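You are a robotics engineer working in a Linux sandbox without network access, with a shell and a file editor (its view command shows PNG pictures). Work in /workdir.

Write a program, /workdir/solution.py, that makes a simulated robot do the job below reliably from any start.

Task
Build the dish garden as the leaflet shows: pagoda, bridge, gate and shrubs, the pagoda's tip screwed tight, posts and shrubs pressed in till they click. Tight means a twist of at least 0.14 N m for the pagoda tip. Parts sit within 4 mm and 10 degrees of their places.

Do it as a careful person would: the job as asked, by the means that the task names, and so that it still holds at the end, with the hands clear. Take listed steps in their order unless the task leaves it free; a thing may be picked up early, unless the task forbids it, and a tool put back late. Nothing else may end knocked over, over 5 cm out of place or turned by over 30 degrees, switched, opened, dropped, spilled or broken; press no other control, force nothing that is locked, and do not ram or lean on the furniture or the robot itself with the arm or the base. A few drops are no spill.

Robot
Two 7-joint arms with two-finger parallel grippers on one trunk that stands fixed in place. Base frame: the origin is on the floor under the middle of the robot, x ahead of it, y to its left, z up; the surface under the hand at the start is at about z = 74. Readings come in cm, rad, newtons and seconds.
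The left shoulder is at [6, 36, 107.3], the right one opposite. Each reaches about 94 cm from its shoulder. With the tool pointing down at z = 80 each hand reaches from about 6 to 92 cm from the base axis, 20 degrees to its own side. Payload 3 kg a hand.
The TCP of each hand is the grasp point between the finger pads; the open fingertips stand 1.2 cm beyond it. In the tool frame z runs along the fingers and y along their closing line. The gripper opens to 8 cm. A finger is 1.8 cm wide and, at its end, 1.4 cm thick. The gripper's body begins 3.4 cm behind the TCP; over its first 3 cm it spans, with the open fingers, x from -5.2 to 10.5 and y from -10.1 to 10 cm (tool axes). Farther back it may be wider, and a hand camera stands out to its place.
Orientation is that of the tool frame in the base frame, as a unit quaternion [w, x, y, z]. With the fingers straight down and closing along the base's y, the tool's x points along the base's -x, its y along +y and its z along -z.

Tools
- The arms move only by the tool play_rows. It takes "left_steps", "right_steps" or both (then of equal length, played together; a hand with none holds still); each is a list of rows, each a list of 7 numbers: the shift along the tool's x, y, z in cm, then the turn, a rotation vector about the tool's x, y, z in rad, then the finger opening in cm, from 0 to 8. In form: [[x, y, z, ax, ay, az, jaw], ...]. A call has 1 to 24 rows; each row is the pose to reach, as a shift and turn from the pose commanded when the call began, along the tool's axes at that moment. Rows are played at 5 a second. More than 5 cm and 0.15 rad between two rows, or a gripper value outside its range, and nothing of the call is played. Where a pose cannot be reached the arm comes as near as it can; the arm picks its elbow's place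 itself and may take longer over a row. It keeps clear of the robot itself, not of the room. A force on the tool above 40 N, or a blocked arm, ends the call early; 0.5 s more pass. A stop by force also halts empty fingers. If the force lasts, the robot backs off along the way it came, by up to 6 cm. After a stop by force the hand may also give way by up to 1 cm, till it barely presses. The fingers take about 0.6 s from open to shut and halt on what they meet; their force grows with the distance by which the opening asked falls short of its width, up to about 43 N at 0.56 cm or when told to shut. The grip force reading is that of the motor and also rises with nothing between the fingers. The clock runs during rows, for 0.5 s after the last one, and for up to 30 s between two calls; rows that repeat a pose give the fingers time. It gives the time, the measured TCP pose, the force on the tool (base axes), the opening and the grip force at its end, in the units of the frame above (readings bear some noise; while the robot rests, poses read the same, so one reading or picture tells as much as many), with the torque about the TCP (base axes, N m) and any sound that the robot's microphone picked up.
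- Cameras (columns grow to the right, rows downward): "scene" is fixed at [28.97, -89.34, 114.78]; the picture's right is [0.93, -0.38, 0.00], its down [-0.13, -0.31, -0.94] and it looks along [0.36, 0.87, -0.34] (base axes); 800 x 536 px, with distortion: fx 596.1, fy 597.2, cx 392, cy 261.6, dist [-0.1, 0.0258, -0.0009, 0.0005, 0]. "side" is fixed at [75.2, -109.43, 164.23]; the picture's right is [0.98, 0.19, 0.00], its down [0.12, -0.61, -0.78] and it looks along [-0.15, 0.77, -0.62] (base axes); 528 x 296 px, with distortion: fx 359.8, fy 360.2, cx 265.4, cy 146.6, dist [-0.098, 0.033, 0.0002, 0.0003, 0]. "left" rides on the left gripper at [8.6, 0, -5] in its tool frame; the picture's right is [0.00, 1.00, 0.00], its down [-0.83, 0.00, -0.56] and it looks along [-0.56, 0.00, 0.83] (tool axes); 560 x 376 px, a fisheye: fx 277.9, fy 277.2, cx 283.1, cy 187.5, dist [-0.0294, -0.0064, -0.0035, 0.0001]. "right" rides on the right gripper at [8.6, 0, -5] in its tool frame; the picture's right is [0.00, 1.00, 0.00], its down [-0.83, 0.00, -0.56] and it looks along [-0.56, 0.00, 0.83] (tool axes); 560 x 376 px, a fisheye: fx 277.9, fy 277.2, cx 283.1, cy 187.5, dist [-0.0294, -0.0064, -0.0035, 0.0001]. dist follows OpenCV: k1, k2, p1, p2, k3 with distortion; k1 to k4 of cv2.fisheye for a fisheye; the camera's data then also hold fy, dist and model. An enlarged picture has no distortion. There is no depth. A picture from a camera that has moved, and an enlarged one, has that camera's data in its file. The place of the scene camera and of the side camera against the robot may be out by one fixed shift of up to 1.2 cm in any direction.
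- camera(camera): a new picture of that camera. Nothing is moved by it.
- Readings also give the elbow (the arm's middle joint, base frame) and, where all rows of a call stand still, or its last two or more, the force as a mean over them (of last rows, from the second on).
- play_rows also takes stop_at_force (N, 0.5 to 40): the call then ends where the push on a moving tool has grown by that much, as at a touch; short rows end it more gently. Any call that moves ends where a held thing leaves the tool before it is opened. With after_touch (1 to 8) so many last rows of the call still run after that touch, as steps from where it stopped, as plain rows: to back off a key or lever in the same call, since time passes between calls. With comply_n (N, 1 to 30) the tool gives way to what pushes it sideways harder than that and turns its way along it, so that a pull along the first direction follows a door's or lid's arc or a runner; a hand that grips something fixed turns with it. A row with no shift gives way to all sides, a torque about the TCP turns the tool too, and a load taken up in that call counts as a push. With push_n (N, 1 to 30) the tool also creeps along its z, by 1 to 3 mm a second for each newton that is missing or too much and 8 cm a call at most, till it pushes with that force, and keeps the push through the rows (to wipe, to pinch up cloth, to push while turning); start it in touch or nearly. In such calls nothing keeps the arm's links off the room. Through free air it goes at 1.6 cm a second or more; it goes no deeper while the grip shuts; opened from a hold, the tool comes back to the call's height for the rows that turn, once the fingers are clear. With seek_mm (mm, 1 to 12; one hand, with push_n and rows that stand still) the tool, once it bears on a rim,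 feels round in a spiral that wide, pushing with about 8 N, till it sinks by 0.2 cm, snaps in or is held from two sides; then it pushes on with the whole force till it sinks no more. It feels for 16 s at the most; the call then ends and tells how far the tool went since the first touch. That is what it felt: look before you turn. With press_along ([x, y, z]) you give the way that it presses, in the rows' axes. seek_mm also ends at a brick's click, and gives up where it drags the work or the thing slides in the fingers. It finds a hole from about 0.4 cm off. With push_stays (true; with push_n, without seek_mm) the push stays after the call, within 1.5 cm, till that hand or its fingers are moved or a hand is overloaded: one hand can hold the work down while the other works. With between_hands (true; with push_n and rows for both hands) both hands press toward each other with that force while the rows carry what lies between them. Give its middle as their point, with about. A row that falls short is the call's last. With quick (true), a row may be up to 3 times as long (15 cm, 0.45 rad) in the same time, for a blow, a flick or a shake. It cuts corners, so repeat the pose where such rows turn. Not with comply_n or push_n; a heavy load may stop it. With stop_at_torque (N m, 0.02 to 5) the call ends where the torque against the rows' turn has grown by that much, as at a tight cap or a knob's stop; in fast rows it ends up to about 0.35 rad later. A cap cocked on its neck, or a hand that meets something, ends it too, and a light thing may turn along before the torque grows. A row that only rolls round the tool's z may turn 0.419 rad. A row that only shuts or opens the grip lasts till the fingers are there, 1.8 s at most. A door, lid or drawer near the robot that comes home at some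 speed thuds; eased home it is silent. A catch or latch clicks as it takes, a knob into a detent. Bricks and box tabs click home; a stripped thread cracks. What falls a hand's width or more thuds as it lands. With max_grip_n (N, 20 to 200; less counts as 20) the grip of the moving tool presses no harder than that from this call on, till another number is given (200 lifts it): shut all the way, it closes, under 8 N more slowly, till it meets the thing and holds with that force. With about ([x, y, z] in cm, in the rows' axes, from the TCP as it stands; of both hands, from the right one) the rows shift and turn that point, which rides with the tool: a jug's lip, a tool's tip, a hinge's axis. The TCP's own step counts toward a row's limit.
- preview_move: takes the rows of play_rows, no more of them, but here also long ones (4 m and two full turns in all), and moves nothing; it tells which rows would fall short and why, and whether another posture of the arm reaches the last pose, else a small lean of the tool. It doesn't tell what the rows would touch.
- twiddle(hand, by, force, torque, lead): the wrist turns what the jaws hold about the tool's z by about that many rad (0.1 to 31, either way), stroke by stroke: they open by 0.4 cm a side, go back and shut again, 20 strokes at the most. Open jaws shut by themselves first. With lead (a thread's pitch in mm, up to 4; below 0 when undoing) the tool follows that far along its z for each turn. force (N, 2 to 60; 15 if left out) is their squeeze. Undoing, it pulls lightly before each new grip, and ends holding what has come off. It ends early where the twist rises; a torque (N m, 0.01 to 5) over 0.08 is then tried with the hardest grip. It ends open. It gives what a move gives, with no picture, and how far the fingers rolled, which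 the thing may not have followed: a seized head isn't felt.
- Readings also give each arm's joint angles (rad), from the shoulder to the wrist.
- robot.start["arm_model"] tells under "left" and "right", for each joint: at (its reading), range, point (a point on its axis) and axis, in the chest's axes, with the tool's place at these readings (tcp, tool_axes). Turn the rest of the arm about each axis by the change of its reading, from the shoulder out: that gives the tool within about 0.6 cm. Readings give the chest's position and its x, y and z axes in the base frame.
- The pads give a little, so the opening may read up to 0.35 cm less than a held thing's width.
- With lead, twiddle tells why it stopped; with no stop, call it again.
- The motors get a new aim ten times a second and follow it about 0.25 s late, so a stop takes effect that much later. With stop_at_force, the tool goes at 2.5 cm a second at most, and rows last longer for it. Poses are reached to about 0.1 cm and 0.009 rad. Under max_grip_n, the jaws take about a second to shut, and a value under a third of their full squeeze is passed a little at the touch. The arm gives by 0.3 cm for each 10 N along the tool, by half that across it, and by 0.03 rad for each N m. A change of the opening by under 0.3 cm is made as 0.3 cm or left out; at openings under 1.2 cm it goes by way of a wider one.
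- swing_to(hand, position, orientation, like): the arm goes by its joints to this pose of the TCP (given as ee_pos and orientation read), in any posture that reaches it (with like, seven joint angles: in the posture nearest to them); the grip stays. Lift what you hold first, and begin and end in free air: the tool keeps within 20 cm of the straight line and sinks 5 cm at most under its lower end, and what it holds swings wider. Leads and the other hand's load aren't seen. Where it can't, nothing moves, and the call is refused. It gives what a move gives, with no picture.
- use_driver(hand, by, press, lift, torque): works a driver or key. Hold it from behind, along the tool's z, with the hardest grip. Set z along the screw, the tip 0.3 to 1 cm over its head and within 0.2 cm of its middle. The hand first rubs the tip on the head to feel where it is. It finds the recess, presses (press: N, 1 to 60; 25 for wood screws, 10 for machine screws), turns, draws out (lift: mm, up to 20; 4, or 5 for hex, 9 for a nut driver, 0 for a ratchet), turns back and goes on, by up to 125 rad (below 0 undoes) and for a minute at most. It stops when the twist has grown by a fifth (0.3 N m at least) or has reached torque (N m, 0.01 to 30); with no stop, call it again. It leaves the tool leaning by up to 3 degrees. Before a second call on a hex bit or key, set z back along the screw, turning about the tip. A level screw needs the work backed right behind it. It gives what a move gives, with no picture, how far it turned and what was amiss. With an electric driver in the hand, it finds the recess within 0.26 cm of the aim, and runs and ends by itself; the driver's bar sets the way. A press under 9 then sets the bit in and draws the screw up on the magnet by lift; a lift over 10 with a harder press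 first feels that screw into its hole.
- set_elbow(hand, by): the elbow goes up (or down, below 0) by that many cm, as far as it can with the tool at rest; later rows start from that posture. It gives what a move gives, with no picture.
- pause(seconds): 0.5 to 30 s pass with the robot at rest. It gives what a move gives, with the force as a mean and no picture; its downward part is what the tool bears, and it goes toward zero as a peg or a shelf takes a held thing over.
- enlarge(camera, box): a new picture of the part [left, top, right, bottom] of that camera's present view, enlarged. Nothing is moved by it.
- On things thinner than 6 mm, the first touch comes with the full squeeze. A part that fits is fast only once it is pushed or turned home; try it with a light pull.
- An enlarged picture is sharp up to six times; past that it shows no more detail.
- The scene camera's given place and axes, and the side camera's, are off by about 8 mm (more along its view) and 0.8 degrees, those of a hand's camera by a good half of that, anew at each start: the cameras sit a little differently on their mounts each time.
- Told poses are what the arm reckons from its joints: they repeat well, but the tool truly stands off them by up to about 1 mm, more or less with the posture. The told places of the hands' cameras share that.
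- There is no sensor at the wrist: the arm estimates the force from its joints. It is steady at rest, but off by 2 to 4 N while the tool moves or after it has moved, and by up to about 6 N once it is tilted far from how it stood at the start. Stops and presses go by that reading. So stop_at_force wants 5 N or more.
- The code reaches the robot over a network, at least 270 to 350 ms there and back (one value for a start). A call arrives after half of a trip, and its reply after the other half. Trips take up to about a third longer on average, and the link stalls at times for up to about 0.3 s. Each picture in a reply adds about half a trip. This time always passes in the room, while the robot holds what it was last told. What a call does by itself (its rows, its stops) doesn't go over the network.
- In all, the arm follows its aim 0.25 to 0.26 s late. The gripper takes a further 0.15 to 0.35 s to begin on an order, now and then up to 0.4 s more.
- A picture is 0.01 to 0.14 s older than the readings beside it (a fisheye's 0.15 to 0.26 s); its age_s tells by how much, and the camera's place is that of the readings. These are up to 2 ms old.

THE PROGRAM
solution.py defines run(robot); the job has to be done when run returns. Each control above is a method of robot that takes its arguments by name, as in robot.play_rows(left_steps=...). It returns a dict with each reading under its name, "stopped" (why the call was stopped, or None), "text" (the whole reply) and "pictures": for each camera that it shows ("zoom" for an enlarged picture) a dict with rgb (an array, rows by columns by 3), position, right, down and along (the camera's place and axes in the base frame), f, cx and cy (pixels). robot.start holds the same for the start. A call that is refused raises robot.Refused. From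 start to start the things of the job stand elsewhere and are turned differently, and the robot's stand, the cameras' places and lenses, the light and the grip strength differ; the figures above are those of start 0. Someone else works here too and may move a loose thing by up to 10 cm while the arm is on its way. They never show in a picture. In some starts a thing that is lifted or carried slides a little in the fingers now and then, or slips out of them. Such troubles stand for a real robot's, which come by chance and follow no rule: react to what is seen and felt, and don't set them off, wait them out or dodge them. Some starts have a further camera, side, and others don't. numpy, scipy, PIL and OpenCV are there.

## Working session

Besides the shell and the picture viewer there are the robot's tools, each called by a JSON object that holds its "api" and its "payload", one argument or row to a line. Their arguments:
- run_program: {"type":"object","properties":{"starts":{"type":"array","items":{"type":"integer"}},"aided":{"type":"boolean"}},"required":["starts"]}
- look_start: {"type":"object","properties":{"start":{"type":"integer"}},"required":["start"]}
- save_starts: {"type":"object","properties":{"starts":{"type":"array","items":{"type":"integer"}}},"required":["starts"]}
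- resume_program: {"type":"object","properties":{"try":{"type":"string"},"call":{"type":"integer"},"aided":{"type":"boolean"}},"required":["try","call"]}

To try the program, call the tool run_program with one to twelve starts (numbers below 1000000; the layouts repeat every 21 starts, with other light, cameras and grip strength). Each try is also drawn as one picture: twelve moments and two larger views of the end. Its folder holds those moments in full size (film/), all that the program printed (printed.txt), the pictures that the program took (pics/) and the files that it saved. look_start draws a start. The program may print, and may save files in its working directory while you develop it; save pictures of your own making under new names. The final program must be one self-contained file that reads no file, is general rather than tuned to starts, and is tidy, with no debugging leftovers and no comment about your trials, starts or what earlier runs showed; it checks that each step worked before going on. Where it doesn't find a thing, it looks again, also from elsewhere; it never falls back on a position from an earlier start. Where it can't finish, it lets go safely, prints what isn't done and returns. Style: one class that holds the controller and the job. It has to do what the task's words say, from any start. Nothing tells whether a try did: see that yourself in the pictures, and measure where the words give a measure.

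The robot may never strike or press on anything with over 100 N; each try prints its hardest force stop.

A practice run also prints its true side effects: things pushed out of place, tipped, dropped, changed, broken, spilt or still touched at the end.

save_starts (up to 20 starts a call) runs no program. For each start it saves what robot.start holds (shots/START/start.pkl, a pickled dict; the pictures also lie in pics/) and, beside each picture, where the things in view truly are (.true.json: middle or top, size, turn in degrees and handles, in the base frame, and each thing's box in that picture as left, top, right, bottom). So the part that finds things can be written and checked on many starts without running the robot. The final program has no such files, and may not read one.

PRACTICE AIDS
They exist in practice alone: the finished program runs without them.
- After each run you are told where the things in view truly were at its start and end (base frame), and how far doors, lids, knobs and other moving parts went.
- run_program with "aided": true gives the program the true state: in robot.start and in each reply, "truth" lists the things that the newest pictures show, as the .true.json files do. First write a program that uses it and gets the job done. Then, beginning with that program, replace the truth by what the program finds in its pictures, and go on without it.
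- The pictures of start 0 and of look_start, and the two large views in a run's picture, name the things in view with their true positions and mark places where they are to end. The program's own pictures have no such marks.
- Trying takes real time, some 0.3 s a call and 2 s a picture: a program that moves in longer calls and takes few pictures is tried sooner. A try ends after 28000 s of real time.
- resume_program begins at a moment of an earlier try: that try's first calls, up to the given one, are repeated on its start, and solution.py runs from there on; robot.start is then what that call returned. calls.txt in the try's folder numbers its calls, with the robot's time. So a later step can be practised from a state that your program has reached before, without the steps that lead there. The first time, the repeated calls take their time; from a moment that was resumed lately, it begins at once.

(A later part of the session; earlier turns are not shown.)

```bash
cd /workdir; sed -n 730,1069p p7_job.py
```

```text
        off = gap(P, planned) + twist(P, planned) / 12
        if off > 4 or (off > 0.5 and self.rate(hand, [P], grip.width, thing, 5)[0] > 4):
            raise Setback(f"the {thing.name} needs another grip")
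        self.go(hand, moved(P, Z * 4), jaw=self.opening(P, grip.width, thing))
        if self.approach(hand, P) and self.close_on(hand, thing, grip):
            self.back_off(hand)
            self.measure_held(hand, [self.zoom(hand, centre(kind, thing.T), kind.radius + 1, thing)])
        else:
            self.back_off(hand)
            self.shunned.append((hand.name, planned))
            thing.fumbles += 1
            self.lose(thing, "was not caught", fell=True)

    def close_on(self, hand, thing, grip):
        """Shut the jaws on a part. Returns whether they hold it as meant; if not, they open again."""
        jaw, slack = hand.jaw, 1.1 if thing.kind.leafy else 0.3
        self.set_jaw(hand, 0.0, max_grip_n=thing.kind.squeeze)
        if hand.width < 0.3 or (grip.firm and abs(hand.width - grip.width) > slack):
            self.set_jaw(hand, jaw)
            return False
        hand.load, hand.firm, hand.grasp = thing, grip.firm, inv(hand.T) @ thing.T @ grip.approach @ inv(grip.pose)
        hand.caught = hand.pictured = hand.grasp = shift(y=-(hand.grasp @ grip.pose)[1, 3]) @ hand.grasp
        thing.fumbles = 0
        return True

    def drag(self, hand, thing, P, end):
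        """Press on a part with shut fingers at P and slide it along to end, unless they sink onto what it lies on."""
        above, way = moved(P, Z * 4), (end - P)[:3, 3]
        self.travel(hand, above, line(above, P), 0.0)
        self.approach(hand, moved(P, Z * 0.1))
        start, legs = hand.T, int(np.linalg.norm(way) / 4) + 1
        for _ in range(legs):
            self.play(hand, [moved(hand.T, way / legs * share) for share in np.linspace(-0.8, 1, 10).clip(0)], push_n=7,
                      press_along=(-start[2, :3]).tolist())
            tips = hand.T[2, 3] - fingertip_drop(hand.T, 0.0)
            sunk = P[2, 3] - hand.T[2, 3]
            if sunk > 1.2 or (sunk > 0.3 and min(abs(tips - level) for level in self.floors(hand.T[:3, 3], 1.5)) < 0.2):
                break
        thing.T, thing.fell, thing.fumbles = moved(thing.T, (hand.T - start)[:3, 3] * [1, 1, 0]), True, 0
        thing.drags.append(way)
        self.back_off(hand)
        if not self.confirm(hand, thing):
            self.lose(thing, "did not follow the fingers")

    def hand_over(self, giver, P, take):
        taker, thing, back = self.other(giver), giver.load, shift(z=-7)
        self.travel(giver, P, line(P, P @ back))
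        P = thing.T @ take.pose
        self.travel(taker, P @ back, line(P @ back, P), take.width + 1.2)
        point, radius = centre(thing.kind, thing.T), thing.kind.radius + 1
        self.measure_held(giver, [self.zoom(hand, point, radius, thing) for hand in self.hands])
        planned, P = P, thing.T @ take.pose
        if gap(P, planned) + twist(P, planned) / 12 > 2.5:
            self.go(taker, taker.T @ back, 1.5)
            raise Setback(f"the {thing.name} has turned in the fingers")
        self.go(taker, P @ shift(z=-5))
        if not (self.approach(taker, P) and self.close_on(taker, thing, take)):
            self.go(taker, taker.T @ back, 1.5)
            self.shunned.append((giver.name, giver.T))
            raise Setback(f"the {thing.name} was not handed over")
        giver.load, thing.moves = None, thing.moves + 1
        self.set_jaw(giver, giver.width + 1.0)
        self.go(giver, giver.T @ back, 1.0)
        self.measure_held(taker, [self.zoom(taker, point, radius, thing)])

    def release(self, hand):
        """Let go and back off. Where the jaws open at a slant, the hand rises as much as the lower finger sinks."""
        thing, hand.load = hand.load, None
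        jaw = self.opening(hand.T, hand.width, thing)
        self.play(hand, [moved(hand.T, Z * abs(hand.T[2, 1]) * (jaw - hand.width) / 2)] * 2, jaw)
        self.back_off(hand)

    def lay_down(self, hand, P):
        thing, above = hand.load, moved(P, Z * 4)
        self.travel(hand, above, line(above, P))
        self.approach(hand, moved(P, Z * 0.8))
        self.go(hand, moved(P, -Z * 0.3), 0.08, stop_at_force=5)
        self.release(hand)
        thing.T = moved(thing.T, Z * (TABLE - lowest(thing.kind, thing.T)))
        thing.moves += 1
        if not self.confirm(hand, thing) or thing.sure <= thing.kind.proof:
            self.lose(thing, "may not lie as it was put down", fell=True)

    def line_up(self, hand, step, aside):
        """Bring the held part just over the mouth of its seat, or aside of it. Returns the tool pose that seats it."""
        thing = hand.load
        for _ in range(3):
            if not self.measure_held(hand, self.close_views(hand, step, thing, thing.T)):
                hand.firm = False
                raise Setback(f"the {thing.name} does not show clearly in the fingers")
            P = nearest_alike(thing.kind, self.aim(step) @ shift(*aside), thing.T) @ inv(hand.grasp)
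            off = np.linalg.norm((P - hand.T)[:2, 3]) + twist(P, hand.T) / 15
            if off > 1 and not np.isfinite(self.rate(hand, [P], hand.width, thing, step.entry + 1.5)[0]):
                raise Setback(f"the {thing.name} has turned in the fingers")
            self.settle(hand, moved(P, Z * (step.entry + 0.5)))
            if off < 0.4:
                break
        return P

    def lower(self, hand, P, entry):
        """Go down to P, slowly at the mouth and at the end, till the way is barred. Returns the height left.

        The force reading is rough, so a stop counts only if it comes twice at one height.
        """
        heights = np.r_[np.arange(entry + 0.4, max(entry - 2.0, 0.6), -0.12), np.arange(entry - 2.0, 0.6, -0.4),
                        np.arange(0.6, -0.75, -0.08)]
        left = np.inf
        for force in (5, 5.5, 6.5, 8, 9, 11, 13, 15):
            rows = [moved(P, Z * h) for h in heights if P[2, 3] + h < hand.T[2, 3]]
            free = self.play(hand, rows, stop_at_force=force)
            left, before = hand.T[2, 3] - P[2, 3], left
            if free or (before - left < 0.15 and left < entry + 0.25):
                break
        return left

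    def seek(self, hand, P, entry, home):
        """Feel round for the way in and follow it, as long as that gets the part deeper. Returns the height left."""
        left = hand.T[2, 3] - P[2, 3]
        for _ in range(3):
            self.play(hand, [hand.T] * 3, push_n=8, seek_mm=2.5, press_along=(-hand.T[2, :3]).tolist())
            left, before = hand.T[2, 3] - P[2, 3], left
            if before - left > 5:
                left = self.lower(hand, moved(hand.T, -Z * left), entry)
            if left < home or before - left < 0.7:
                break
        return left

    def press(self, hand):
        """Push straight down, harder each time, till there is a click. The arm gives more along the tool than across."""
        for depth in (0.45, 0.68, 0.9, 1.1, 1.3):
            if self.clicked:
                break
            give = -depth * (Z + hand.T[2, 2] * hand.T[:3, 2])
            ramp = np.r_[np.linspace(0.2, 1, 11), 1, 1, 1, 0.7, 0.35, 0, 0]
            self.play(hand, [moved(hand.T, give * share) for share in ramp], stop_at_force=37)
        return self.clicked

    def seat(self, hand, step, P):
        """Put the held part into its place. A long part would turn in the fingers if it felt its way in."""
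        thing, above = hand.load, moved(P, Z * (step.entry + 1.5))
        self.travel(hand, above, line(above, P))
        self.park(self.other(hand), [P, above], thing.kind, thing.T)
        long = thing.kind.long
        for count, aside in enumerate(((0, 0), (0, 0), (0.14, 0), (-0.14, 0), (0, 0.09), (0, -0.09))):
            P, self.clicked = self.line_up(hand, step, aside), False
            left, home = self.lower(hand, P, step.entry), step.entry / 2 if long else 0.55
            if left > max(home, 0 if count else step.entry - 2.2) and (count > 4 or not long):
                left = self.seek(hand, P, step.entry, home)
            if -0.5 < left < home:
                step.clicked = step.clicks and self.press(hand)
                step.thing, step.hand = thing, hand
                self.release(hand)
                return
            self.rise(hand, step.entry + 1.0 - left)
        self.shunned.append((hand.name, P))
        step.misses += 1
        hand.firm = step.misses % 2 == 1
        raise Setback(f"the {thing.name} does not go in")

    def inspect(self, hand, step, thing):
        """The pose in which the cameras show a part on or just over its seat, or None."""
        kind = thing.kind
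        views, goal = self.close_views(hand, step, thing, self.goal(step)), self.goal(step)
        tipped = [goal @ shift(x) @ turn(Y, a * np.sign(x)) @ shift(-x) for x in (-2.3, 2.3) for a in (7, 15)]
        T = best_fit(views, kind.shape, [goal] + tipped * kind.long + flipped(kind, [goal]), (0.3, 0.3, 0.3, 4, 4, 4), 0.3)
        if max(filled(view, kind, T) for view in views) > 0.2 and evidence(views, kind.shape, T) > 0.16:
            return T
        return goal if step.clicked and min(filled(view, kind, goal) for view in views) > 0.7 else None

    def sits(self, step, T):
        kind, goal = KINDS[step.name], self.goal(step)
        off = centre(kind, T) - centre(kind, goal)
        return np.linalg.norm(off[:2]) < 0.35 and -0.5 < off[2] < 0.3 and twist(T, nearest_alike(kind, goal, T)) < 7

    def check(self, hand, step):
        """Look, from other sides if need be, whether the step's part sits; one that does not is loose again."""
        thing, seen = step.thing, None
        for spin in (None, 0, -70, 50):
            point = centre(thing.kind, self.goal(step))
            if spin is not None:
                if not any(self.watch(hand, point, hand.side * spin, 15, distance) for distance in (22, 28, 34)):
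                    continue
                self.park(self.other(hand), [hand.T], thing.kind, self.goal(step))
            T = self.inspect(hand, step, thing)
            if T is not None and self.sits(step, T):
                thing.T = flat(*T[:2, 3], self.goal(step)[2, 3], yaw_of(T)) if step.name == "deck" else self.goal(step)
                return
            seen = seen if T is None else T
        step.thing = None
        if seen is None:
            self.lose(thing, "is not in its place", fell=True)
        thing.T = seen
        raise Setback(f"the {thing.name} does not sit well")

    def reach_down(self, thing, height, jaw):
        """Bring the better hand straight over a seated part. Returns it and the tool pose at that height on the part."""
        spins = [tool_at(carry(thing.T, Z * height), spin) for spin in range(-90, 91, 15)]
        costs = {hand.name: ndimage.maximum_filter1d(self.rate(hand, spins, jaw, thing, 4), 5) for hand in self.hands}
        hand = min(self.hands, key=lambda h: costs[h.name].min())
        P = spins[costs[hand.name].argmin()]
        self.park(self.other(hand), [P, moved(P, Z * 4)], thing.kind, thing.T)
        self.travel(hand, moved(P, Z * 4), line(moved(P, Z * 4), P), jaw)
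        return hand, P

    def push_home(self, step):
        """Press a part that stands in its socket from above, with shut fingers."""
        hand, P = self.reach_down(step.thing, step.thing.kind.hull[:, 2].max() + 1.2, 0.0)
        self.settle(hand, moved(P, Z * 2))
        self.clicked = False
        self.lower(hand, P, 1.5)
        step.clicked = self.press(hand)
        self.back_off(hand)
        return hand

    def tighten(self, step):
        """Take the tip from straight above and screw it down."""
        thing = step.thing
        hand, P = self.reach_down(thing, 1.4, 4.5)
        view = self.zoom(hand, centre(thing.kind, thing.T), 4, thing)
        T, share = fit([view], thing.kind.shape, thing.T, (0.3, 0.3, 0.02, 3, 3, 1), 0.3)
        P = moved(P, (T - thing.T)[:3, 3] * (share > 0.5))
        self.settle(hand, moved(P, Z * 2))
        self.approach(hand, P)
        for _ in range(4):
            self.read(self.call("twiddle", hand=hand.name, by=25, force=15, torque=0.19, lead=1.0))
            tight = "rose to the torque" in self.reply["text"]
            if tight:
                break
        self.set_jaw(hand, 4.5)
        self.back_off(hand)
        if not tight:
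            raise Setback("the tip does not get tight")
        return hand

    # ------------------------------------------------------------------------------ the job

    def review(self):
        """Have the bridge looked at again: it only lies in its place, and a jolt can lift it."""
        for step in self.steps:
            step.done &= step.name not in ("deck", "railing")

    def recover(self, step):
        """Look for the missing parts; one that was lost right over its seat may have dropped into it."""
        goal = self.goal(step)
        for thing in self.loose(step.name):
            if thing.T is None and thing.last is not None and np.linalg.norm((thing.last - goal[:3, 3])[:2]) < 1.5:
                if not step.tried_seat:
                    step.thing, step.hand, step.tried_seat, thing.T = thing, self.hands[int(goal[1, 3] < 0)], True, goal
                    return
        if self.rack is not None and any(thing.T is None for name, _ in RACK_PLACES for thing in self.loose(name)):
            self.find_rack_parts()
        self.find_parts()
        self.searched = True

    def finish(self, step):
        """Make sure that a part sits, and make it fast if it is to be."""
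        self.check(step.hand, step)
        if step.name == "tip":
            self.check(self.tighten(step), step)
        for _ in range(2):
            if step.clicks and not step.clicked:
                self.check(self.push_home(step), step)
        step.done = True
        if step.clicks and all(other.done for other in self.steps if other.clicks):
            self.review()

    def advance(self, step):
        """One more move toward the end of a step."""
        held = [hand.load for hand in self.hands if hand.load]
        if not self.surveyed:
            return self.survey()
        if step.thing:
            return self.finish(step)
        if held and held[0].name != step.name:
            return self.put_down()
        if not held and not (self.searched and any(thing.T is not None for thing in self.loose(step.name))):
            self.recover(step)
            if step.thing:
                return
        things = held or [thing for thing in self.loose(step.name) if thing.T is not None]
        plans = [(self.plan(thing, step), thing) for thing in things]
        plan, thing = min(plans, key=lambda p: p[0].cost, default=(None, None))
        if plan is None or not np.isfinite(plan.cost):
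            self.surveyed, self.searched = bool(plans), False
            for thing in things or self.loose():
                thing.sure, thing.fell = 0.0, True
            raise Setback(f"the {step.name} can't be " + ("reached" if plans else "found"))
        hand, lift = plan.hand, Z * (step.entry + 1.5)
        work = [moved(thing.T @ plan.grip.approach, Z * z) for z in (0, 6)] * (not held) + [plan.T]
        if plan.then == "seat":
            self.park(self.other(hand), work + [moved(plan.T, lift)], thing.kind, moved(self.goal(step), lift))
        for T in work * (plan.then != "seat"):
            self.make_room(hand, T)
        if plan.then == "drag":
            self.drag(hand, thing, work[0], plan.T)
        elif not held:
            self.pick(hand, thing, plan.grip)
        elif plan.then == "seat":
            self.seat(hand, step, plan.T)
        elif plan.then == "rest":
            self.lay_down(hand, plan.T)
        else:
            self.hand_over(hand, plan.T, plan.take)

    def put_down(self):
        """Lay whatever is held on a free spot of the table."""
        for hand in self.hands:
            if hand.load:
                step = next(step for step in self.steps if step.name == hand.load.name)
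                plan = cheapest(self.plan_rest(hand.load, step, *self.starts(hand.load)[0]))
                if not np.isfinite(plan.cost):
                    raise Setback(f"there is no room to lay down the {step.name}")
                self.make_room(hand, plan.T)
                self.lay_down(hand, plan.T)

    def clear_hands(self):
        self.put_down()
        for hand in self.hands:
            self.withdraw(hand)

    def attempt(self, action, *arguments):
        try:
            action(*arguments)
            return True
        except Setback as setback:
            print(f"Trying again: {setback}.")
            return False

    def build(self):
        while (step := next((step for step in self.steps if not step.done), None)) and step.tries < 30:
            step.tries += 1
            self.attempt(self.advance, step)
        any(self.attempt(self.clear_hands) for _ in range(3))
        left = [step.name if not step.done else f"the click of a {step.name}" for step in self.steps
                if not step.done or step.clicks > step.clicked]
        print("Not done: " + ", ".join(left) if left else "The dish garden is built.")


def run(robot):
    Gardener(robot).build()
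```

```bash
cd /workdir; cat x_log.py; ls runs/056_start203 | head -20; cat lg.sh tx.sh
```

```text
import sys,pickle,time,traceback,copy,os
np.set_printoptions(suppress=True,precision=2,linewidth=220)
_fit,_identify,_refine,_calibrate=fit,identify,refine,calibrate
G=None
_txt=open('text.txt','w');_out=print;_log=open('log.txt','w')
def print(*a):
    _out(*a,file=_log);_log.flush()
    if str(a[0]).startswith(('Trying','Not done','The dish','END','Trace')): _out(*a)
def rv(T): return np.degrees(rotvec_of(T))
def slim(v):
    d={k:x for k,x in vars(v).items() if k not in('rgb','smooth','chart')};d['png']=cv2.imencode('.png',v.rgb)[1];return d
def keep(tag,views,**meta):
    pickle.dump(dict(views=[slim(v) for v in views],**meta),open('k%04d_%s.pk'%(G.n,tag.replace(' ','_')),'wb'))
def kname(kind): return next((n for n,k in KINDS.items() if k is kind),'?')
def identify(view,uv,kind,floors,fallen,trust=0.):
    m,T=_identify(view,uv,kind,floors,fallen,trust)
    if trust: print('    reident',kname(kind),'%.2f'%m,*(() if T is None else (centre(kind,T),'tilt %.0f'%angle(T[:3,2],Z))));return m,T
    if m>.45: print('    ident #%d'%G.n,kname(kind),'%.2f'%m,centre(kind,T),'tilt %.0f'%angle(T[:3,2],Z))
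    if getattr(G,'idn',0)!=G.n or m>G.idm: G.idn,G.idm=G.n,m;keep('id',[view],T=T,kind=kname(kind),uv=uv,merit=m)
    return m,T
def refine(view,kind,T,trust=0.):
    if sys._getframe(1).f_code.co_name=='identify': return _refine(view,kind,T,trust)
    m,P=_refine(view,kind,T,trust);print('    confirm #%d'%G.n,kname(kind),'%.2f'%m,'d',centre(kind,P)-centre(kind,T),'%.1f'%twist(P,T));keep('conf',[view],T=P,T0=T,kind=kname(kind));return m,P
def calibrate(views,S,shape,T):
    D,E=_calibrate(views,S,shape,T);s=np.mean(np.concatenate([find_edges(v,shape,D,.04).found for v in views]));print('calib',len(views),'share %.2f'%s,D[:3,3],'%.2f'%yaw_of(D),[np.r_[e[:3,3],rv(e)] for e in E]);keep('cal',views,T=D,kind='dish');return D,E
class Logged(Gardener):
    def __init__(self,robot):
        global G;G=self;self.n=0;self.truth={};self.all=[];self.t0=time.time();super().__init__(robot)
    def call(self,control,**a):
        self.n+=1;r=super().call(control,**a)
        _txt.write('#%d %s %s\n%s\n'%(self.n,control,{k:v for k,v in a.items() if 'steps' not in k},r['text']));_txt.flush()
        for t in r.get('truth',[]):
            c=np.array(t['centre']);L=self.truth.setdefault(t['name'],[])
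            if any(h.load and h.load.name.split()[-1]==t['name'].split()[-1] and np.linalg.norm(centre(h.load.kind,h.load.T)-c)<3 for h in self.hands): continue
            if not any(np.linalg.norm(c-o)<.19 for o in L):
                if self.n>25: print('    TRUTH #%d'%self.n,t['name'],c,t['yaw'],t['tilt'])
                L.append(c)
        if control not in('camera','enlarge'):
            h=a.get('hand') or ('left' if 'left_steps' in a else 'right')
            if (r['stopped'] and 'changed by as much' not in r['stopped']) or r.get('heard') or control!='play_rows':
                print('      #%d'%self.n,h[0],np.array(r[h+'_ee_pos']),'F',np.array(r[h+'_force']),'w',r[h+'_gripper_width'],'|',(r['stopped'] or '').split('): ')[-1].replace('the force on the tool changed by as much as was','stop')[:48].split(' asked')[0],'|',r.get('heard') or '',*[l for l in r['text'].split('\n') if 'went since' in l or 'rolled' in l])
        return r
    def view_of(self,camera,picture,skip):
        v=super().view_of(camera,picture,skip);v.n=self.n;return v
    def play(self,hand,poses,jaw=None,**o):
        if len(poses):
            a=clearance(poses,body_boxes()+finger_boxes(hand.width),self.arm_boxes(self.other(hand)));b=clearance(poses,body_boxes(),self.obstacles(hand.load))
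            if a.min()<.3 or b.min()<-.1: print('    NEAR #%d'%self.n,hand.name,'arm %.1f body %.1f'%(a.min(),b.min()),poses[np.minimum(a,b).argmin()][:3,3],*[sys._getframe(k).f_code.co_name for k in (1,2,3)])
        ok=super().play(hand,poses,jaw,**o)
        if not ok and not self.reply['stopped'] and 'seek_mm' not in o: print('      LAG #%d'%self.n,hand.name,hand.T[:3,3],'%.2f %.1f'%(gap(hand.T,poses[-1]),twist(hand.T,poses[-1])),hand.joints)
        return ok
    def unwind(self,hand): print('    UNWIND',hand.name,hand.T[:3,3],hand.joints);super().unwind(hand)
    def turn_ahead(self,hand,t): print('    TURN AHEAD',hand.name,hand.T[:3,3],hand.joints);super().turn_ahead(hand,t)
    def survey(self):
        super().survey();f=lambda T:None if T is None else np.r_[T[:2,3],yaw_of(T)]
        print('survey t',self.reply['t'],'dish',f(self.dish),'rack',f(self.rack),'leaflet',f(self.leaflet),'wall',self.wall)
    def find_parts(self):
        super().find_parts();print('  find_parts #%d'%self.n,[(t.name,t.T is not None and round(t.sure,2)) for t in self.doubtful()]);self.dump('parts')
    def dump(self,tag):
        pickle.dump(dict(last=[t.last for t in self.things],dish=self.dish,rack=self.rack,leaflet=self.leaflet,wall=self.wall,things=[(t.name,t.T,t.fell) for t in self.things],steps=[(next((i for i,t in enumerate(self.things) if t is s.thing),None),s.done) for s in self.steps],
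            hands=[dict(T=h.T,joints=h.joints,eye=h.eye,white=h.white,jaw=h.jaw,width=h.width,arm=h.arm,mount=h.mount,firm=h.firm,load=next((i for i,t in enumerate(self.things) if t is h.load),None),grasp=getattr(h,'grasp',None),caught=getattr(h,'caught',None),pictured=getattr(h,'pictured',None)) for h in self.hands]),open('s%04d_%s.pk'%(self.n,tag),'wb'))
    fails=0;laststep=None
    def advance(self,step):
        self.dump('adv')
        if step is not self.laststep: self.laststep=step;self.fails=0;self.advs=0
        self.advs+=1
        if self.fails>=6 or self.advs>22: raise RuntimeError('debug abort at '+step.name)
        try: super().advance(step)
        except Setback: self.fails+=1;raise
    def plan(self,thing,step):
        t0=time.time();p=super().plan(thing,step);held=any(h.load for h in self.hands)
        tl=lambda P:'%.0f/%.0f'%(np.degrees(np.arctan2(-P[2,0],-P[2,2])),np.degrees(np.arctan2(P[0,1],P[1,1])))
        print('  ' if held else '== #%d t%.0f '%(self.n,self.reply['t'])+step.name,'plan %.2f'%p.cost,*((p.hand.name,'w%.1f'%p.grip.width,tl(thing.T@p.grip.approach),p.then,tl(p.T),p.T[:3,3] if p.then!='seat' else '','' if p.grip.firm else 'ROUGH') if np.isfinite(p.cost) else ()),'%.1fs'%(time.time()-t0));return p
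    def close_views(self,hand,step,thing,T):
        global best_fit
        out=[];bf=best_fit
        def spy(views,shape,B,*a):
            D=bf(views,shape,B,*a);out.append('%s %.2f %s'%(views[0].name[0],evidence(views,shape,D),(D@inv(B[0])@T-T)[:3,3]));return D
        best_fit=spy
        try: V=super().close_views(hand,step,thing,T)
        finally:
            best_fit=bf;print('    reg',' | '.join(out),'ang %.0f'%angle(*[T[:3,3]-(h.T@h.mount)[:3,3] for h in self.hands]))
        self.V=V;self.B=self.base(step)[2];return V
    def measure_held(self,hand,views):
        T0=hand.load.T;g0=hand.grasp;s=super().measure_held(hand,views);k=hand.load.kind;R=hand.T[:3,:3]
        print('    held #%d'%self.n,s,*['%s %.2f'%(v.name[0],evidence([v],k.shape,hand.load.T)) for v in views],'w',hand.width,'d(tool)',(hand.load.T-T0)[:3,3]@R,rv(hand.grasp@inv(g0)));keep('held',views,T=hand.load.T,T0=T0,kind=hand.load.name,tool=hand.T,B=self.B if views is getattr(self,'V',0) else None);return s
    def lower(self,hand,P,entry):
        n=self.n;h=super().lower(hand,P,entry);print('    lower left %.2f'%h,(hand.T-P)[:2,3],'calls',self.n-n,'F',np.array(self.reply[hand.name+'_force']));return h
    def seek(self,hand,P,*a):
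        h=super().seek(hand,P,*a);print('    seek left %.2f'%h,(hand.T-P)[:2,3]);return h
    def press(self,hand):
        T=hand.T;n=self.n;ok=super().press(hand);print('    press',ok,'calls',self.n-n,(hand.T-T)[:3,3]);return ok
    def inspect(self,hand,step,thing):
        global best_fit
        bf=best_fit;got=[]
        def spy(*a): got.append(bf(*a));return got[-1]
        best_fit=spy
        try: R=super().inspect(hand,step,thing)
        finally: best_fit=bf
        T,goal,k=got[-1],self.goal(step),thing.kind
        print('    check #%d'%self.n,R is not None,'ev %.2f'%evidence(self.V,k.shape,T),'fill',*['%.2f'%filled(v,k,T) for v in self.V],centre(k,T)-centre(k,goal),'%.1f'%twist(T,nearest_alike(k,goal,T)));keep('check',self.V,T=T,T0=goal,kind=thing.name,B=self.B);return R
    def withdraw(self,hand):
        n=self.n;super().withdraw(hand);print('    withdraw',hand.name,self.n-n)
    def lose(self,thing,why,fell=False):
        print('    LOSE #%d'%self.n,thing.name,centre(thing.kind,thing.T));super().lose(thing,why,fell)
def run(robot):
    g=globals().get('Dropper',Logged)(robot)
    try: g.build()
    except RuntimeError as e: print('Trace',e)
    except Exception: print(traceback.format_exc()[-700:].join(['Trace ','']))
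    print('END t',g.reply['t'],'calls',g.n,'real %.0f'%(time.time()-g.t0))
calls.txt
film
film.png
k0024_cal.pk
k0026_conf.pk
k0027_conf.pk
k0028_conf.pk
k0029_conf.pk
k0032_id.pk
k0033_id.pk
k0034_id.pk
k0035_id.pk
k0036_id.pk
k0037_id.pk
k0038_id.pk
k0039_id.pk
k0040_id.pk
k0041_id.pk
k0042_id.pk
k0045_id.pk
#!/bin/bash
# lg.sh RUN from to [filter-out]
grep -v "ident #" runs/$1/log.txt | sed 's/np.float64//g; s/  */ /g; s/\[ /[/g; s/ \]/]/g; s/\([[ -]\)0\.\([0-9]\)/\1.\2/g' | sed -n "/$2/,/$3/p" | grep -vE "${4:-^XXX}" | cut -c1-150 | head -${5:-60}
#!/bin/bash
# tx.sh RUN from to hand : one line per call
awk -v a=$2 -v b=$3 -v h=$4 '/^#/{n=substr($1,2)+0;p=(n>=a&&n<=b); if(p) printf "\n%s",$0; next} p&&($1==h"_ee_pos:"||$1==h"_force:"||$1==h"_gripper_width:"){ $1="";printf "%s",$0} p&&/stopped|heard/{printf " | %s",substr($0,1,70)}' runs/$1/text.txt | sed 's/play_rows//; s/stop_at_force/saf/' | cut -c1-190; echo
```

```bash
cd /workdir; cat p5_kinds.py
```

```text
# ------------------------------------------------------------------------------------ parts

def make_kind(shapes, colours, boxes, turns, holds=(), rests=(), leans=(), rough=(), step=0.1, squeeze=25):
    """What is known of a kind of part.

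    colours: one for each solid; turns: its symmetry about z;
    rests: the turns in which it can lie, the first being the one in which it is laid down;
    leans: turns, roughly, in which it may lean on something after a fall;
    holds: where the jaws can take it, each as a closing axis, a width and a point.
    """
    corners = [np.unique([end for edge in edges for end in edge[:2]], axis=0)
               for edges, solids in [*shapes, *rough] if solids]
    shape, hull = model(shapes, step, rough), np.concatenate(corners)
    paint = list(zip(itertools.cycle(colours.split()), corners))
    colour = max((np.ptp(points, axis=0).prod(), c) for c, points in paint if c != "stone" or not holds)[1]
    cloud = np.random.default_rng(0).uniform(hull.min(0), hull.max(0), (4000, 3))
    core = cloud[np.any([(cloud @ s[:, :3].T < s[:, 3] - 0.08).all(1) for s in shape.solids], 0)]
    return SimpleNamespace(shape=shape, hull=hull, core=core, paint=paint, colour=colour, boxes=boxes, turns=turns,
                           round=turns > 4, long=turns == 2, holds=holds, rests=rests, leans=leans, squeeze=squeeze,
                           proof=0.6 if turns > 4 else 0.72, radius=shape.radius, leafy=bool(rough))


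UPRIGHT, ON_SIDE, ON_FLANK, UPSIDE_DOWN = np.eye(4), turn(Y, 90), turn(X, 90), turn(Y, 180)
ROLLED = [turn(X, a) for a in (20, 45, 70, 110, 135, 160)]
PROPPED = [turn(Y, 20) @ rest for rest in (UPRIGHT, ON_FLANK, UPSIDE_DOWN)]


def storey_kind(width, height):
    return make_kind(storey_shapes(width, 0, height), "red", [box(width, width, 0, height)], 4,
                     [(Y, width, Z * 1.3), (Y, width, Z * 0.5), (Z, height, Z * height / 2)],
                     [UPRIGHT, ON_SIDE, UPSIDE_DOWN], ROLLED)


def roof_kind(width, ridge, height):
    return make_kind(roof_shapes(width, ridge, height), "dark", [box(width, width, 0, 0.9), box(ridge, ridge, 0, height)],
                     4, [(Y, width, Z * 1.0), (Z, height, Z * height / 2)], [UPRIGHT, ON_SIDE, UPSIDE_DOWN], ROLLED)


def shrub_kind(colour):
    holds = [(Y, 4.5, Z * 3.1), (Y, 1.2, Z * 0.2), *((turn(X, a)[:3, 1], 4.5, Z * 3.1) for a in (30, -30))]
    return make_kind(shrub_shapes(), "brass dark " + colour,
                     [box(0, 0, 3.1, 3.1, margin=1.9), box(0, 0, -0.7, 1.5, margin=0.5)], 24, holds,
                     [ON_SIDE, turn(Y, 101), turn(Y, 112), UPSIDE_DOWN], [turn(Y, 130), turn(Y, 150)], crown_shapes())


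KINDS = {
    "plinth": make_kind(plinth_shapes(), "stone red", [box(4.8, 4.8, 0, 1.4), box(3.6, 3.6, 1.4, 3.4)], 4,
                        [(Y, 3.6, Z * 3.5), (Y, 4.8, Z * 0.7), (Z, 3.4, Z * 1.7)],
                        [UPRIGHT, turn(Y, 106.7), ON_SIDE, UPSIDE_DOWN], ROLLED),
    "large roof": roof_kind(5.8, 3.6, 2.1),
    "large storey": storey_kind(3.1, 1.8),
    "medium roof": roof_kind(4.7, 2.8, 1.9),
    "small storey": storey_kind(2.3, 1.6),
    "small roof": roof_kind(3.6, 2.0, 1.7),
    "tip": make_kind(tip_shapes(), "brass", [box(2.0, 2.0, 0, 1.3), box(1.2, 1.2, 1.3, 3.6)], 12,
                     [(Y, 2.1, Z * 1.3), (Y, 2.1, Z * 1.6)], [ON_SIDE, UPRIGHT, turn(Y, 104)]),
    "deck": make_kind(deck_shapes(), "wood", [box(10, 5, 0, 1.5), box(6, 5, 0, 2.4)], 2,
                      [(Y, 5.0, (x, 0, 1.6)) for x in (0, 2, -2)] + [(Z, 2.3, (x, 0, 1.2)) for x in (1.5, -1.5)],
                      [UPRIGHT, ON_FLANK, UPSIDE_DOWN], ROLLED + PROPPED),
    "railing": make_kind(railing_shapes(), "red", [box(8.1, 0.5, 1.6, 4.0), box(4.6, 0.5, 0, 1.6)], 2,
                         [(Y, 0.5, (x, 0, 3.2)) for x in (0, 1.8, -1.8)] + [(Z, 4.1, (x, 0, 2.0)) for x in (1.2, -1.2)],
                         [UPRIGHT, ON_FLANK, UPSIDE_DOWN], ROLLED + PROPPED),
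    "red shrub": shrub_kind("crimson"),
    "green shrub": shrub_kind("leaf"),
    "post": make_kind(post_shapes(), "brass dark red brass", [box(1.5, 1.5, 0, 6.63), box(0.6, 0.6, -1.2, 7.73)], 24,
                      [(Y, 1.5, Z * 4.9), (Y, 1.5, Z * 5.8), (Y, 1.5, Z * 1.6)], [ON_SIDE],
                      [turn(Y, a) for a in (0, 30, 50, 72, 108, 130)], squeeze=200),
    "lintel": make_kind(lintel_shapes(), "dark", [box(10.4, 2.0, 0, 1.4)], 2,
                        [(axis, width, (x, 0, 0.7)) for axis, width in ((Y, 2.0), (Z, 1.4)) for x in (0, 2.2, -2.2)],
                        [UPRIGHT, ON_FLANK], PROPPED),
}
KINDS["plinth"].paint.append(("dark", oblong(0.88, 0.88, -0.01)))
RACK_PLACES = ([("railing", shift(x, -0.65, 2.0)) for x in (5.5, -5.5)]
               + [("post", shift(x, -7.65, 1.95)) for x in (2, -4)])
DISH = make_kind(dish_shapes(), "stone",
                 [box(30, 20, 0, LAWN), box(0.74, 0.74, LAWN, 15.34, *ROD), box(0.5, 0.5, 15, ROD_TOP, *ROD),
                  *(box(0.6, 20, 0, 3.56, x) for x in (-14.6, 14.6)), *(box(30, 0.6, 0, 3.56, y=y) for y in (-9.6, 9.6)),
                  *(box(1.9, 6.15, LAWN, LAWN + 0.65, BRIDGE[0] + x, BRIDGE[1]) for x in (-4.65, 4.65))], 1, step=0.2)
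DISH.paint = [("lawn", oblong(28.6, 18.6, LAWN)), ("pond", oblong(4.0, 11.0, LAWN + 0.01, -1.0, -3.7))]
LAWN_BORDER = model([drawn(oblong(28.5, 18.5, LAWN + 0.15))], 0.4)
RACK = make_kind(rack_shapes(), "wood", [box(21.05, 20.4, 0, 1.95), *(box(4.6, 1.3, 0, 3.0, x, -0.65) for x in (5.5, -5.5))],
                 1, step=0.4)
RACK.paint += [(colour, carry(T, points)) for name, T in RACK_PLACES for colour, points in KINDS[name].paint
               if colour == "red"]
LEAFLET = make_kind(leaflet_shapes(), "stone", boxes_at(LEAFLET_FACE, [box(42.2, 30.2, -0.3, 0, y=15.1, margin=0.2)])
                    + [box(42.2, 10, 0, 12, y=13), box(300, 10, 0, 80, y=24)], 1, step=0.8)
TILTS = (0, 15, -15, 28, -28, 37, -42, -48, -53)


def leaflet_steps():
    """Each step: the part, its seat in the dish's frame, and from how far above it is threaded on."""
    stack = (("plinth", 3.3), ("large roof", 6.7), ("large storey", 8.8), ("medium roof", 10.6),
             ("small storey", 12.5), ("small roof", 14.1), ("tip", 16.0))
    steps = [(name, shift(*ROD, z), ROD_TOP - z) for name, z in stack]
    steps.append(("deck", shift(*BRIDGE, LAWN), 0.65))
    steps += [("railing", shift(BRIDGE[0], BRIDGE[1] + y, LAWN + 0.9), 1.5) for y in (1.7, -1.7)]
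    steps += [(name, shift(*spot, LAWN - 0.05), 1.2)
              for name, spot in zip(("red shrub", "green shrub", "green shrub"), SHRUB_SOCKETS)]
    steps += [("post", shift(*spot, LAWN - 0.05), 1.2) for spot in POST_SOCKETS]
    steps.append(("lintel", flat(*np.mean(POST_SOCKETS, 0), LAWN + 6.58, 90), 1.1))
    return [SimpleNamespace(name=name, seat=seat, entry=entry, thing=None, hand=None, done=False, tries=0, misses=0,
                            tried_seat=False, clicks=name.endswith(("shrub", "post")), clicked=False)
            for name, seat, entry in steps]


def likely_rests(kind, fallen):
    return [*kind.rests, *kind.leans] if fallen else kind.rests[:1 + kind.round]


def alike(kind, T):
    """The poses that look the same as T."""
    return [T @ turn(Z, a) for a in range(0, 360, 360 // kind.turns)]


def nearest_alike(kind, T, near):
    """The pose that looks the same as T and is turned most like near."""
    if kind.round:
        return pose(T[:3, 3]) @ swing(near[:3, 2], T[:3, 2]) @ pose(-near[:3, 3]) @ near
    return min(alike(kind, T), key=lambda A: twist(A, near))


def flipped(kind, poses):
    """The poses upside down, if the part is one that can be mistaken that way."""
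    over = pose(kind.shape.middle) @ turn(X, 180) @ pose(-kind.shape.middle)
    return [T @ over for T in poses if kind.long and kind.rests[-1] is UPSIDE_DOWN]


def unrolled(kind, T):
    """For a round part that is not upright, the like pose whose y axis is level."""
    if not kind.round or abs(T[2, 2]) > 0.95:
        return T
    return flat(*T[:3, 3], np.degrees(np.arctan2(T[1, 2], T[0, 2]))) @ turn(Y, angle(Z, T[:3, 2]))


def lowest(kind, T):
    return carry(T, kind.hull)[:, 2].min()


def centre(kind, T):
    return carry(T, kind.shape.middle)


def resting(kind, rest):
    """The part as it lies in the given way, with its middle over the origin."""
    return pose(-np.r_[centre(kind, rest)[:2], lowest(kind, rest)]) @ rest


def fingertip_drop(P, width):
    """How far the open fingertips reach below the TCP."""
    return 0.9 * np.abs(P[..., 2, 0]) + (width / 2 + 2.1) * np.abs(P[..., 2, 1]) - 1.2 * np.minimum(P[..., 2, 2], 0)


def pressing(point, spin, tilt):
    """The tool pose in which the shut fingertips rest on a level face at the point."""
    P = tool_at(point, spin, tilt)
    return moved(P, np.r_[-1.2 * P[:2, 2], fingertip_drop(P, 0.0)])


def make_grip(pose, width, cost=0.0, firm=True, approach=None):
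    """The tool's pose in a part's frame before and after the jaws shut. Only a firm grip serves to seat the part."""
    return SimpleNamespace(approach=pose if approach is None else approach, pose=pose, width=width, cost=cost, firm=firm)


def between_pads(kind, P):
    x, _, z = carry(inv(P), kind.core).T
    return ((np.abs(x) < 0.8) & (np.abs(z) < 1.1)).sum() > 5


def grips_across(kind, T, floor, closing, width, point, cost):
    """Grips that close along one line on a part at T, from both sides and with every tilt."""
    grips = []
    for side, tilt in itertools.product((-1, 1), TILTS):
        P = pose(point)
        across = unit(np.cross(side * closing, -Z))
        P[:3, :3] = np.c_[across, side * closing, np.cross(across, side * closing)] @ turn(Y, -tilt)[:3, :3]
        P[2, 3] = max(P[2, 3], floor + 0.1 + fingertip_drop(P, width))
        grips.append(make_grip(inv(T) @ P, width, cost + 0.005 * abs(tilt)))
    poses = [grip.pose for grip in grips]
    fingers = clearance(poses, finger_boxes(width + 0.5), kind.boxes, 0.2)
    return [g for g, a, b in zip(grips, fingers, clearance(poses, body_boxes(), kind.boxes, 0.3))
            if a > 0 and b > 0.1 and between_pads(kind, g.pose)]


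def firm_grips(kind, T, floor):
    """The ways in which the jaws can take a part at T by its holds."""
    upright = abs(T[2, 2]) > 0.95
    spins = [turn(Z, a) for a in range(0, 180, 360 // kind.turns)] if upright or not kind.round else [UPRIGHT]
    grips = []
    for (index, (axis, width, point)), spin in itertools.product(enumerate(kind.holds), spins):
        closing = (T @ spin)[:3, :3] @ axis
        if abs(closing[2]) < 0.45 and (axis[2] < 1 or spin is spins[0]):
            grips += grips_across(kind, T, floor, closing, width, carry(T @ spin, point), 0.15 * min(index, 2))
    for grip in grips:
        crown_hides_peg = kind.leafy and grip.pose[2, :3] @ (0.86, 0, -0.5) > 0.7
        grip.cost += 3 * crown_hides_peg
    return grips


def leaning_grips(grips):
    """The grips with the tool leaning across a long part, which tips over to it: they reach a little farther."""
    return [make_grip(g.pose, g.width, g.cost + 3, approach=turn(X, a) @ g.pose) for g in grips for a in (7, -7)]


def chance_poses(kind, T, chance, count=100000):
    """Tool poses of every slant whose fingers, or just their tips, are round a part at T."""
    slants = np.c_[chance.uniform(-np.pi, np.pi, count), chance.triangular(-0.5, 0, 0.5, count),
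                   chance.uniform(-0.8, 1.05, count)]
    poses = np.tile(np.eye(4), (count, 1, 1))
    poses[:, :3, :3] = Rotation.from_euler("ZXY", slants).as_matrix() @ DOWN[:3, :3]
    spots = kind.core.mean(0) + (chance.choice(kind.core, count) - kind.core.mean(0)) * chance.random((count, 1))
    poses[:, :3, 3] = carry(T, spots) - poses[:, :3, 2] * chance.random((count, 1))
    return poses


def rough_grips(kind, T, arm, poses):
    """Those of the tool poses that can pinch a part at T, as grips; they serve to move it to a better place."""
    poses[:, 2, 3] = np.maximum(poses[:, 2, 3], lowest(kind, T) + 0.1 + fingertip_drop(poses, 5.0))
    grips = []
    for P in inv(T) @ poses[within_reach(arm, poses)][:4000]:
        x, y, z = points = carry(inv(P), kind.core).T
        padded, swept = y[(np.abs(x) < 0.75) & (np.abs(z) < 0.9)], y[(np.abs(x) < 1.3) & (z < 1.6)]
        if len(padded) > 20 and z.min() > -3.2 and np.abs(swept).max() < 3.3:
            wedge, width = np.ptp(swept) - np.ptp(padded), np.ceil(4 * np.abs(swept).max() + 0.8) / 2
            cost = 3 + width / 3 + 4 * wedge + 4 * abs(T[2] @ P[:, 1]) + np.linalg.norm(points.mean(1))
            if wedge < 0.45:
                grips.append(make_grip(P @ shift(y=(padded.min() + padded.max()) / 2), width, cost, False, P))
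    return grips


def set_down_poses(kind, grip):
    """The tool poses that lay a held part down at the origin, and whether it will then lie as it should.

    It may lean a little and tip into place.
    """
    poses = []
    for R in alike(kind, resting(kind, kind.rests[0])):
        P = R @ grip.pose
        tilt = np.degrees(np.arctan2(-P[2, 0], -P[2, 2]))
        if abs(P[2, 1]) < (0.14 if grip.firm else 0.5) and -78 < tilt < 62 and all(angle(P[:3, 2], other[:3, 2]) > 8 for other in poses):
            poses.append(P @ turn(Y, np.clip(tilt - np.clip(tilt, -45, 32), -25, 25)))
    return [moved(P, -Z * min(lowest(kind, P @ inv(grip.pose)), P[2, 3] - fingertip_drop(P, grip.width) - 0.1))
            for P in poses[:2] or [tool_at((0, 0, 0), 0, tilt) for tilt in (0, -30)]], bool(poses)


def meeting_poses(give, take, spots):
    """Poses of a part in mid-air in which its grips give and take come from the left and the right."""
    T = swing(give[:3, 2] - take[:3, 2], -Y) @ pose(-(give + take)[:3, 3] / 2)
    return [flat(*spot, yaw) @ turn(Y, roll) @ T for spot in spots for yaw in (0, 25, -25) for roll in range(0, 360, 24)]
```

```bash
cd /workdir; ./lg.sh 056_start203 "small roof plan" "deck plan" "^XXX" 70; grep -n -A25 "^#29[45] twiddle" runs/056_start203/text.txt | grep -v "joint\|elbow\|chest\|right_\|orientation" | cut -c1-260 | head -40
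```

```text
== #240 t617 small roof plan .32 right w3.6 15/-130 seat 15/-178 .1s
 confirm #243 small roof .93 d [.07 .17 0.] .3
 TRUTH #247 small roof [68.4 -54.9 78.8] 131.0 0
 held #248 True r .46 w 3.52 d(tool) [-.04 .02 -.03] [-.07 -.15 .09]
 plan .00 right w3.5 15/-131 seat 15/-178 .0s
 TRUTH #249 small roof [76.4 -17.7 93.1] 178.0 0
 reg r .32 [.04 -.09 -.07] | l .26 [-0. -.04 .08] ang 106
 held #251 True r .54 l .44 w 3.52 d(tool) [-.06 -.06 -.06] [-.04 .28 -.07]
 lower left .00 [-.01 .06] calls 3 F [-.5 .4 1.6]
 TRUTH #257 small roof [76.2 -17.8 88.8] 179.0 0
 reg r .40 [.07 -.09 -.04] | l .30 [-0. -.03 .07] ang 93
 check #260 True ev .42 fill .99 .84 [.02 -0. -.02] .7
== #260 t663 tip plan 1.45 right w2.1 -0/-4 seat -90/92 .9s
 confirm #263 tip .99 d [.1 1.47 -0.] .1
 TRUTH #267 pagoda tip [53.6 -20.8 79.] 94.0 90
 held #268 True r .63 w 1.99 d(tool) [-.01 .08 -0.] [.04 .24 -.06]
 plan .81 right w2.0 -0/-4 seat -90/92 .0s
 TRUTH #269 pagoda tip [59.5 -21.6 83.1] -25.0 11
 TRUTH #270 pagoda tip [76. -17.6 94.2] -26.0 0
 reg r .35 [-.05 .09 .07] | l .27 [-0. -.04 .06] ang 90
 held #272 True r .41 l .11 w 1.99 d(tool) [.24 -.01 -.11] [-.26 .71 .05]
 lower left .28 [.08 -.07] calls 3 F [5. 2.1 .3]
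 TRUTH #280 pagoda tip [76.2 -17.7 91.8] -25.0 0
 reg r .43 [-.05 .08 .06] | l .23 [-.02 -.03 .07] ang 79
 check #283 True ev .40 fill .93 .91 [.07 0. .04] 1.6
 TRUTH #294 pagoda tip [76.1 -17.8 91.5] -33.0 0
 #294 r [76.16 -17.69 90.99] F [1.2 -.1 1.3] w 3.21 | | fingers rolled: 19.024
 #295 r [76.16 -17.71 91.] F [1.4 -.1 1.9] w 3.21 | the twist at the wrist rose to the torque | fingers rolled: .401
 reg r .53 [-.04 .05 .02] | l .28 [-.04 -.03 .08] ang 82
 check #299 True ev .52 fill .96 .93 [-.02 -.01 -.26] .3
== #299 t843 deck plan .10 right w5.0 -15/-13 seat -15/-88 .4s
4429:#294 twiddle {'hand': 'right', 'by': 25, 'force': 15, 'torque': 0.19, 'lead': 1.0}
4430-t: 817.4
4431-left_ee_pos: [57.64, 14.29, 114.08]
4433-left_force: [-0.9, 1.1, -1.4]
4434-left_mean force: [-0.84, 1.12, -1.49]
4435-left_wrist_torque: [-0.19, -0.2, -0.03]
4436-left_gripper_width: 0.0
4437-left_grasp_force: 29.2
4451-fingers rolled: 19.024
4452-strokes: 7
4453:#295 twiddle {'hand': 'right', 'by': 25, 'force': 15, 'torque': 0.19, 'lead': 1.0}
4454-t: 839.7
4455-left_ee_pos: [57.64, 14.29, 114.08]
4457-left_force: [-0.1, 0.9, -1.6]
4458-left_mean force: [-0.07, 0.88, -1.66]
4459-left_wrist_torque: [-0.07, -0.12, -0.17]
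4460-left_gripper_width: 0.0
4461-left_grasp_force: 29.7
4475-fingers rolled: 0.401
4476-strokes: 2
4477-stopped: the twist at the wrist rose to the torque asked for
4478-#296 play_rows {}
```

```bash
cd /workdir; ls runs/056_start203 | grep -v "\.pk$"; ls runs/056_start203/film | head -30; for r in runs/055_* runs/056_*; do echo $r $(grep "fingers rolled" $r/log.txt | sed 's/.*w [0-9.]* |//; s/the twist at the wrist rose to the torque/TQ/; s/fingers rolled://; s/|//g' | tr '\n' ';'); done
```

```text
calls.txt
film
film.png
log.txt
pics
printed.txt
solution.py
text.txt
00_0s.png
01_45s.png
02_100s.png
03_156s.png
04_254s.png
05_359s.png
06_585s.png
07_864s.png
08_1096s.png
09_1294s.png
10_1611s.png
11_1836s.png
runs/055_start180 16.581; TQ 2.182;
runs/055_start181 TQ 18.605;
runs/055_start182 16.406; TQ 2.723;
runs/055_start183 16.581; TQ 2.862;
runs/055_start184 18.675; TQ 0.297;
runs/055_start185 18.675; TQ 0.035;
runs/055_start186 17.628; TQ 1.763;
runs/055_start187 18.675; TQ 0.297;
runs/055_start188 16.406; TQ 2.601;
runs/055_start189 16.581; TQ 2.601;
runs/055_start190 18.85; TQ 0.384;
runs/055_start191 18.85; TQ 0.297;
runs/056_start192 16.232; TQ 2.601;
runs/056_start193 16.755; TQ 2.723;
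runs/056_start194 16.581; TQ 2.601;
runs/056_start195 17.104; TQ 1.798;
runs/056_start196 16.93; TQ 1.763;
runs/056_start197 18.675; TQ 0.035;
runs/056_start198 16.755; TQ 2.251;
runs/056_start199 TQ 18.413;
runs/056_start200 TQ 18.745;
runs/056_start201 16.581; TQ 2.985;
runs/056_start202 19.199; TQ 0.035;
runs/056_start203 19.024; TQ 0.401;
```

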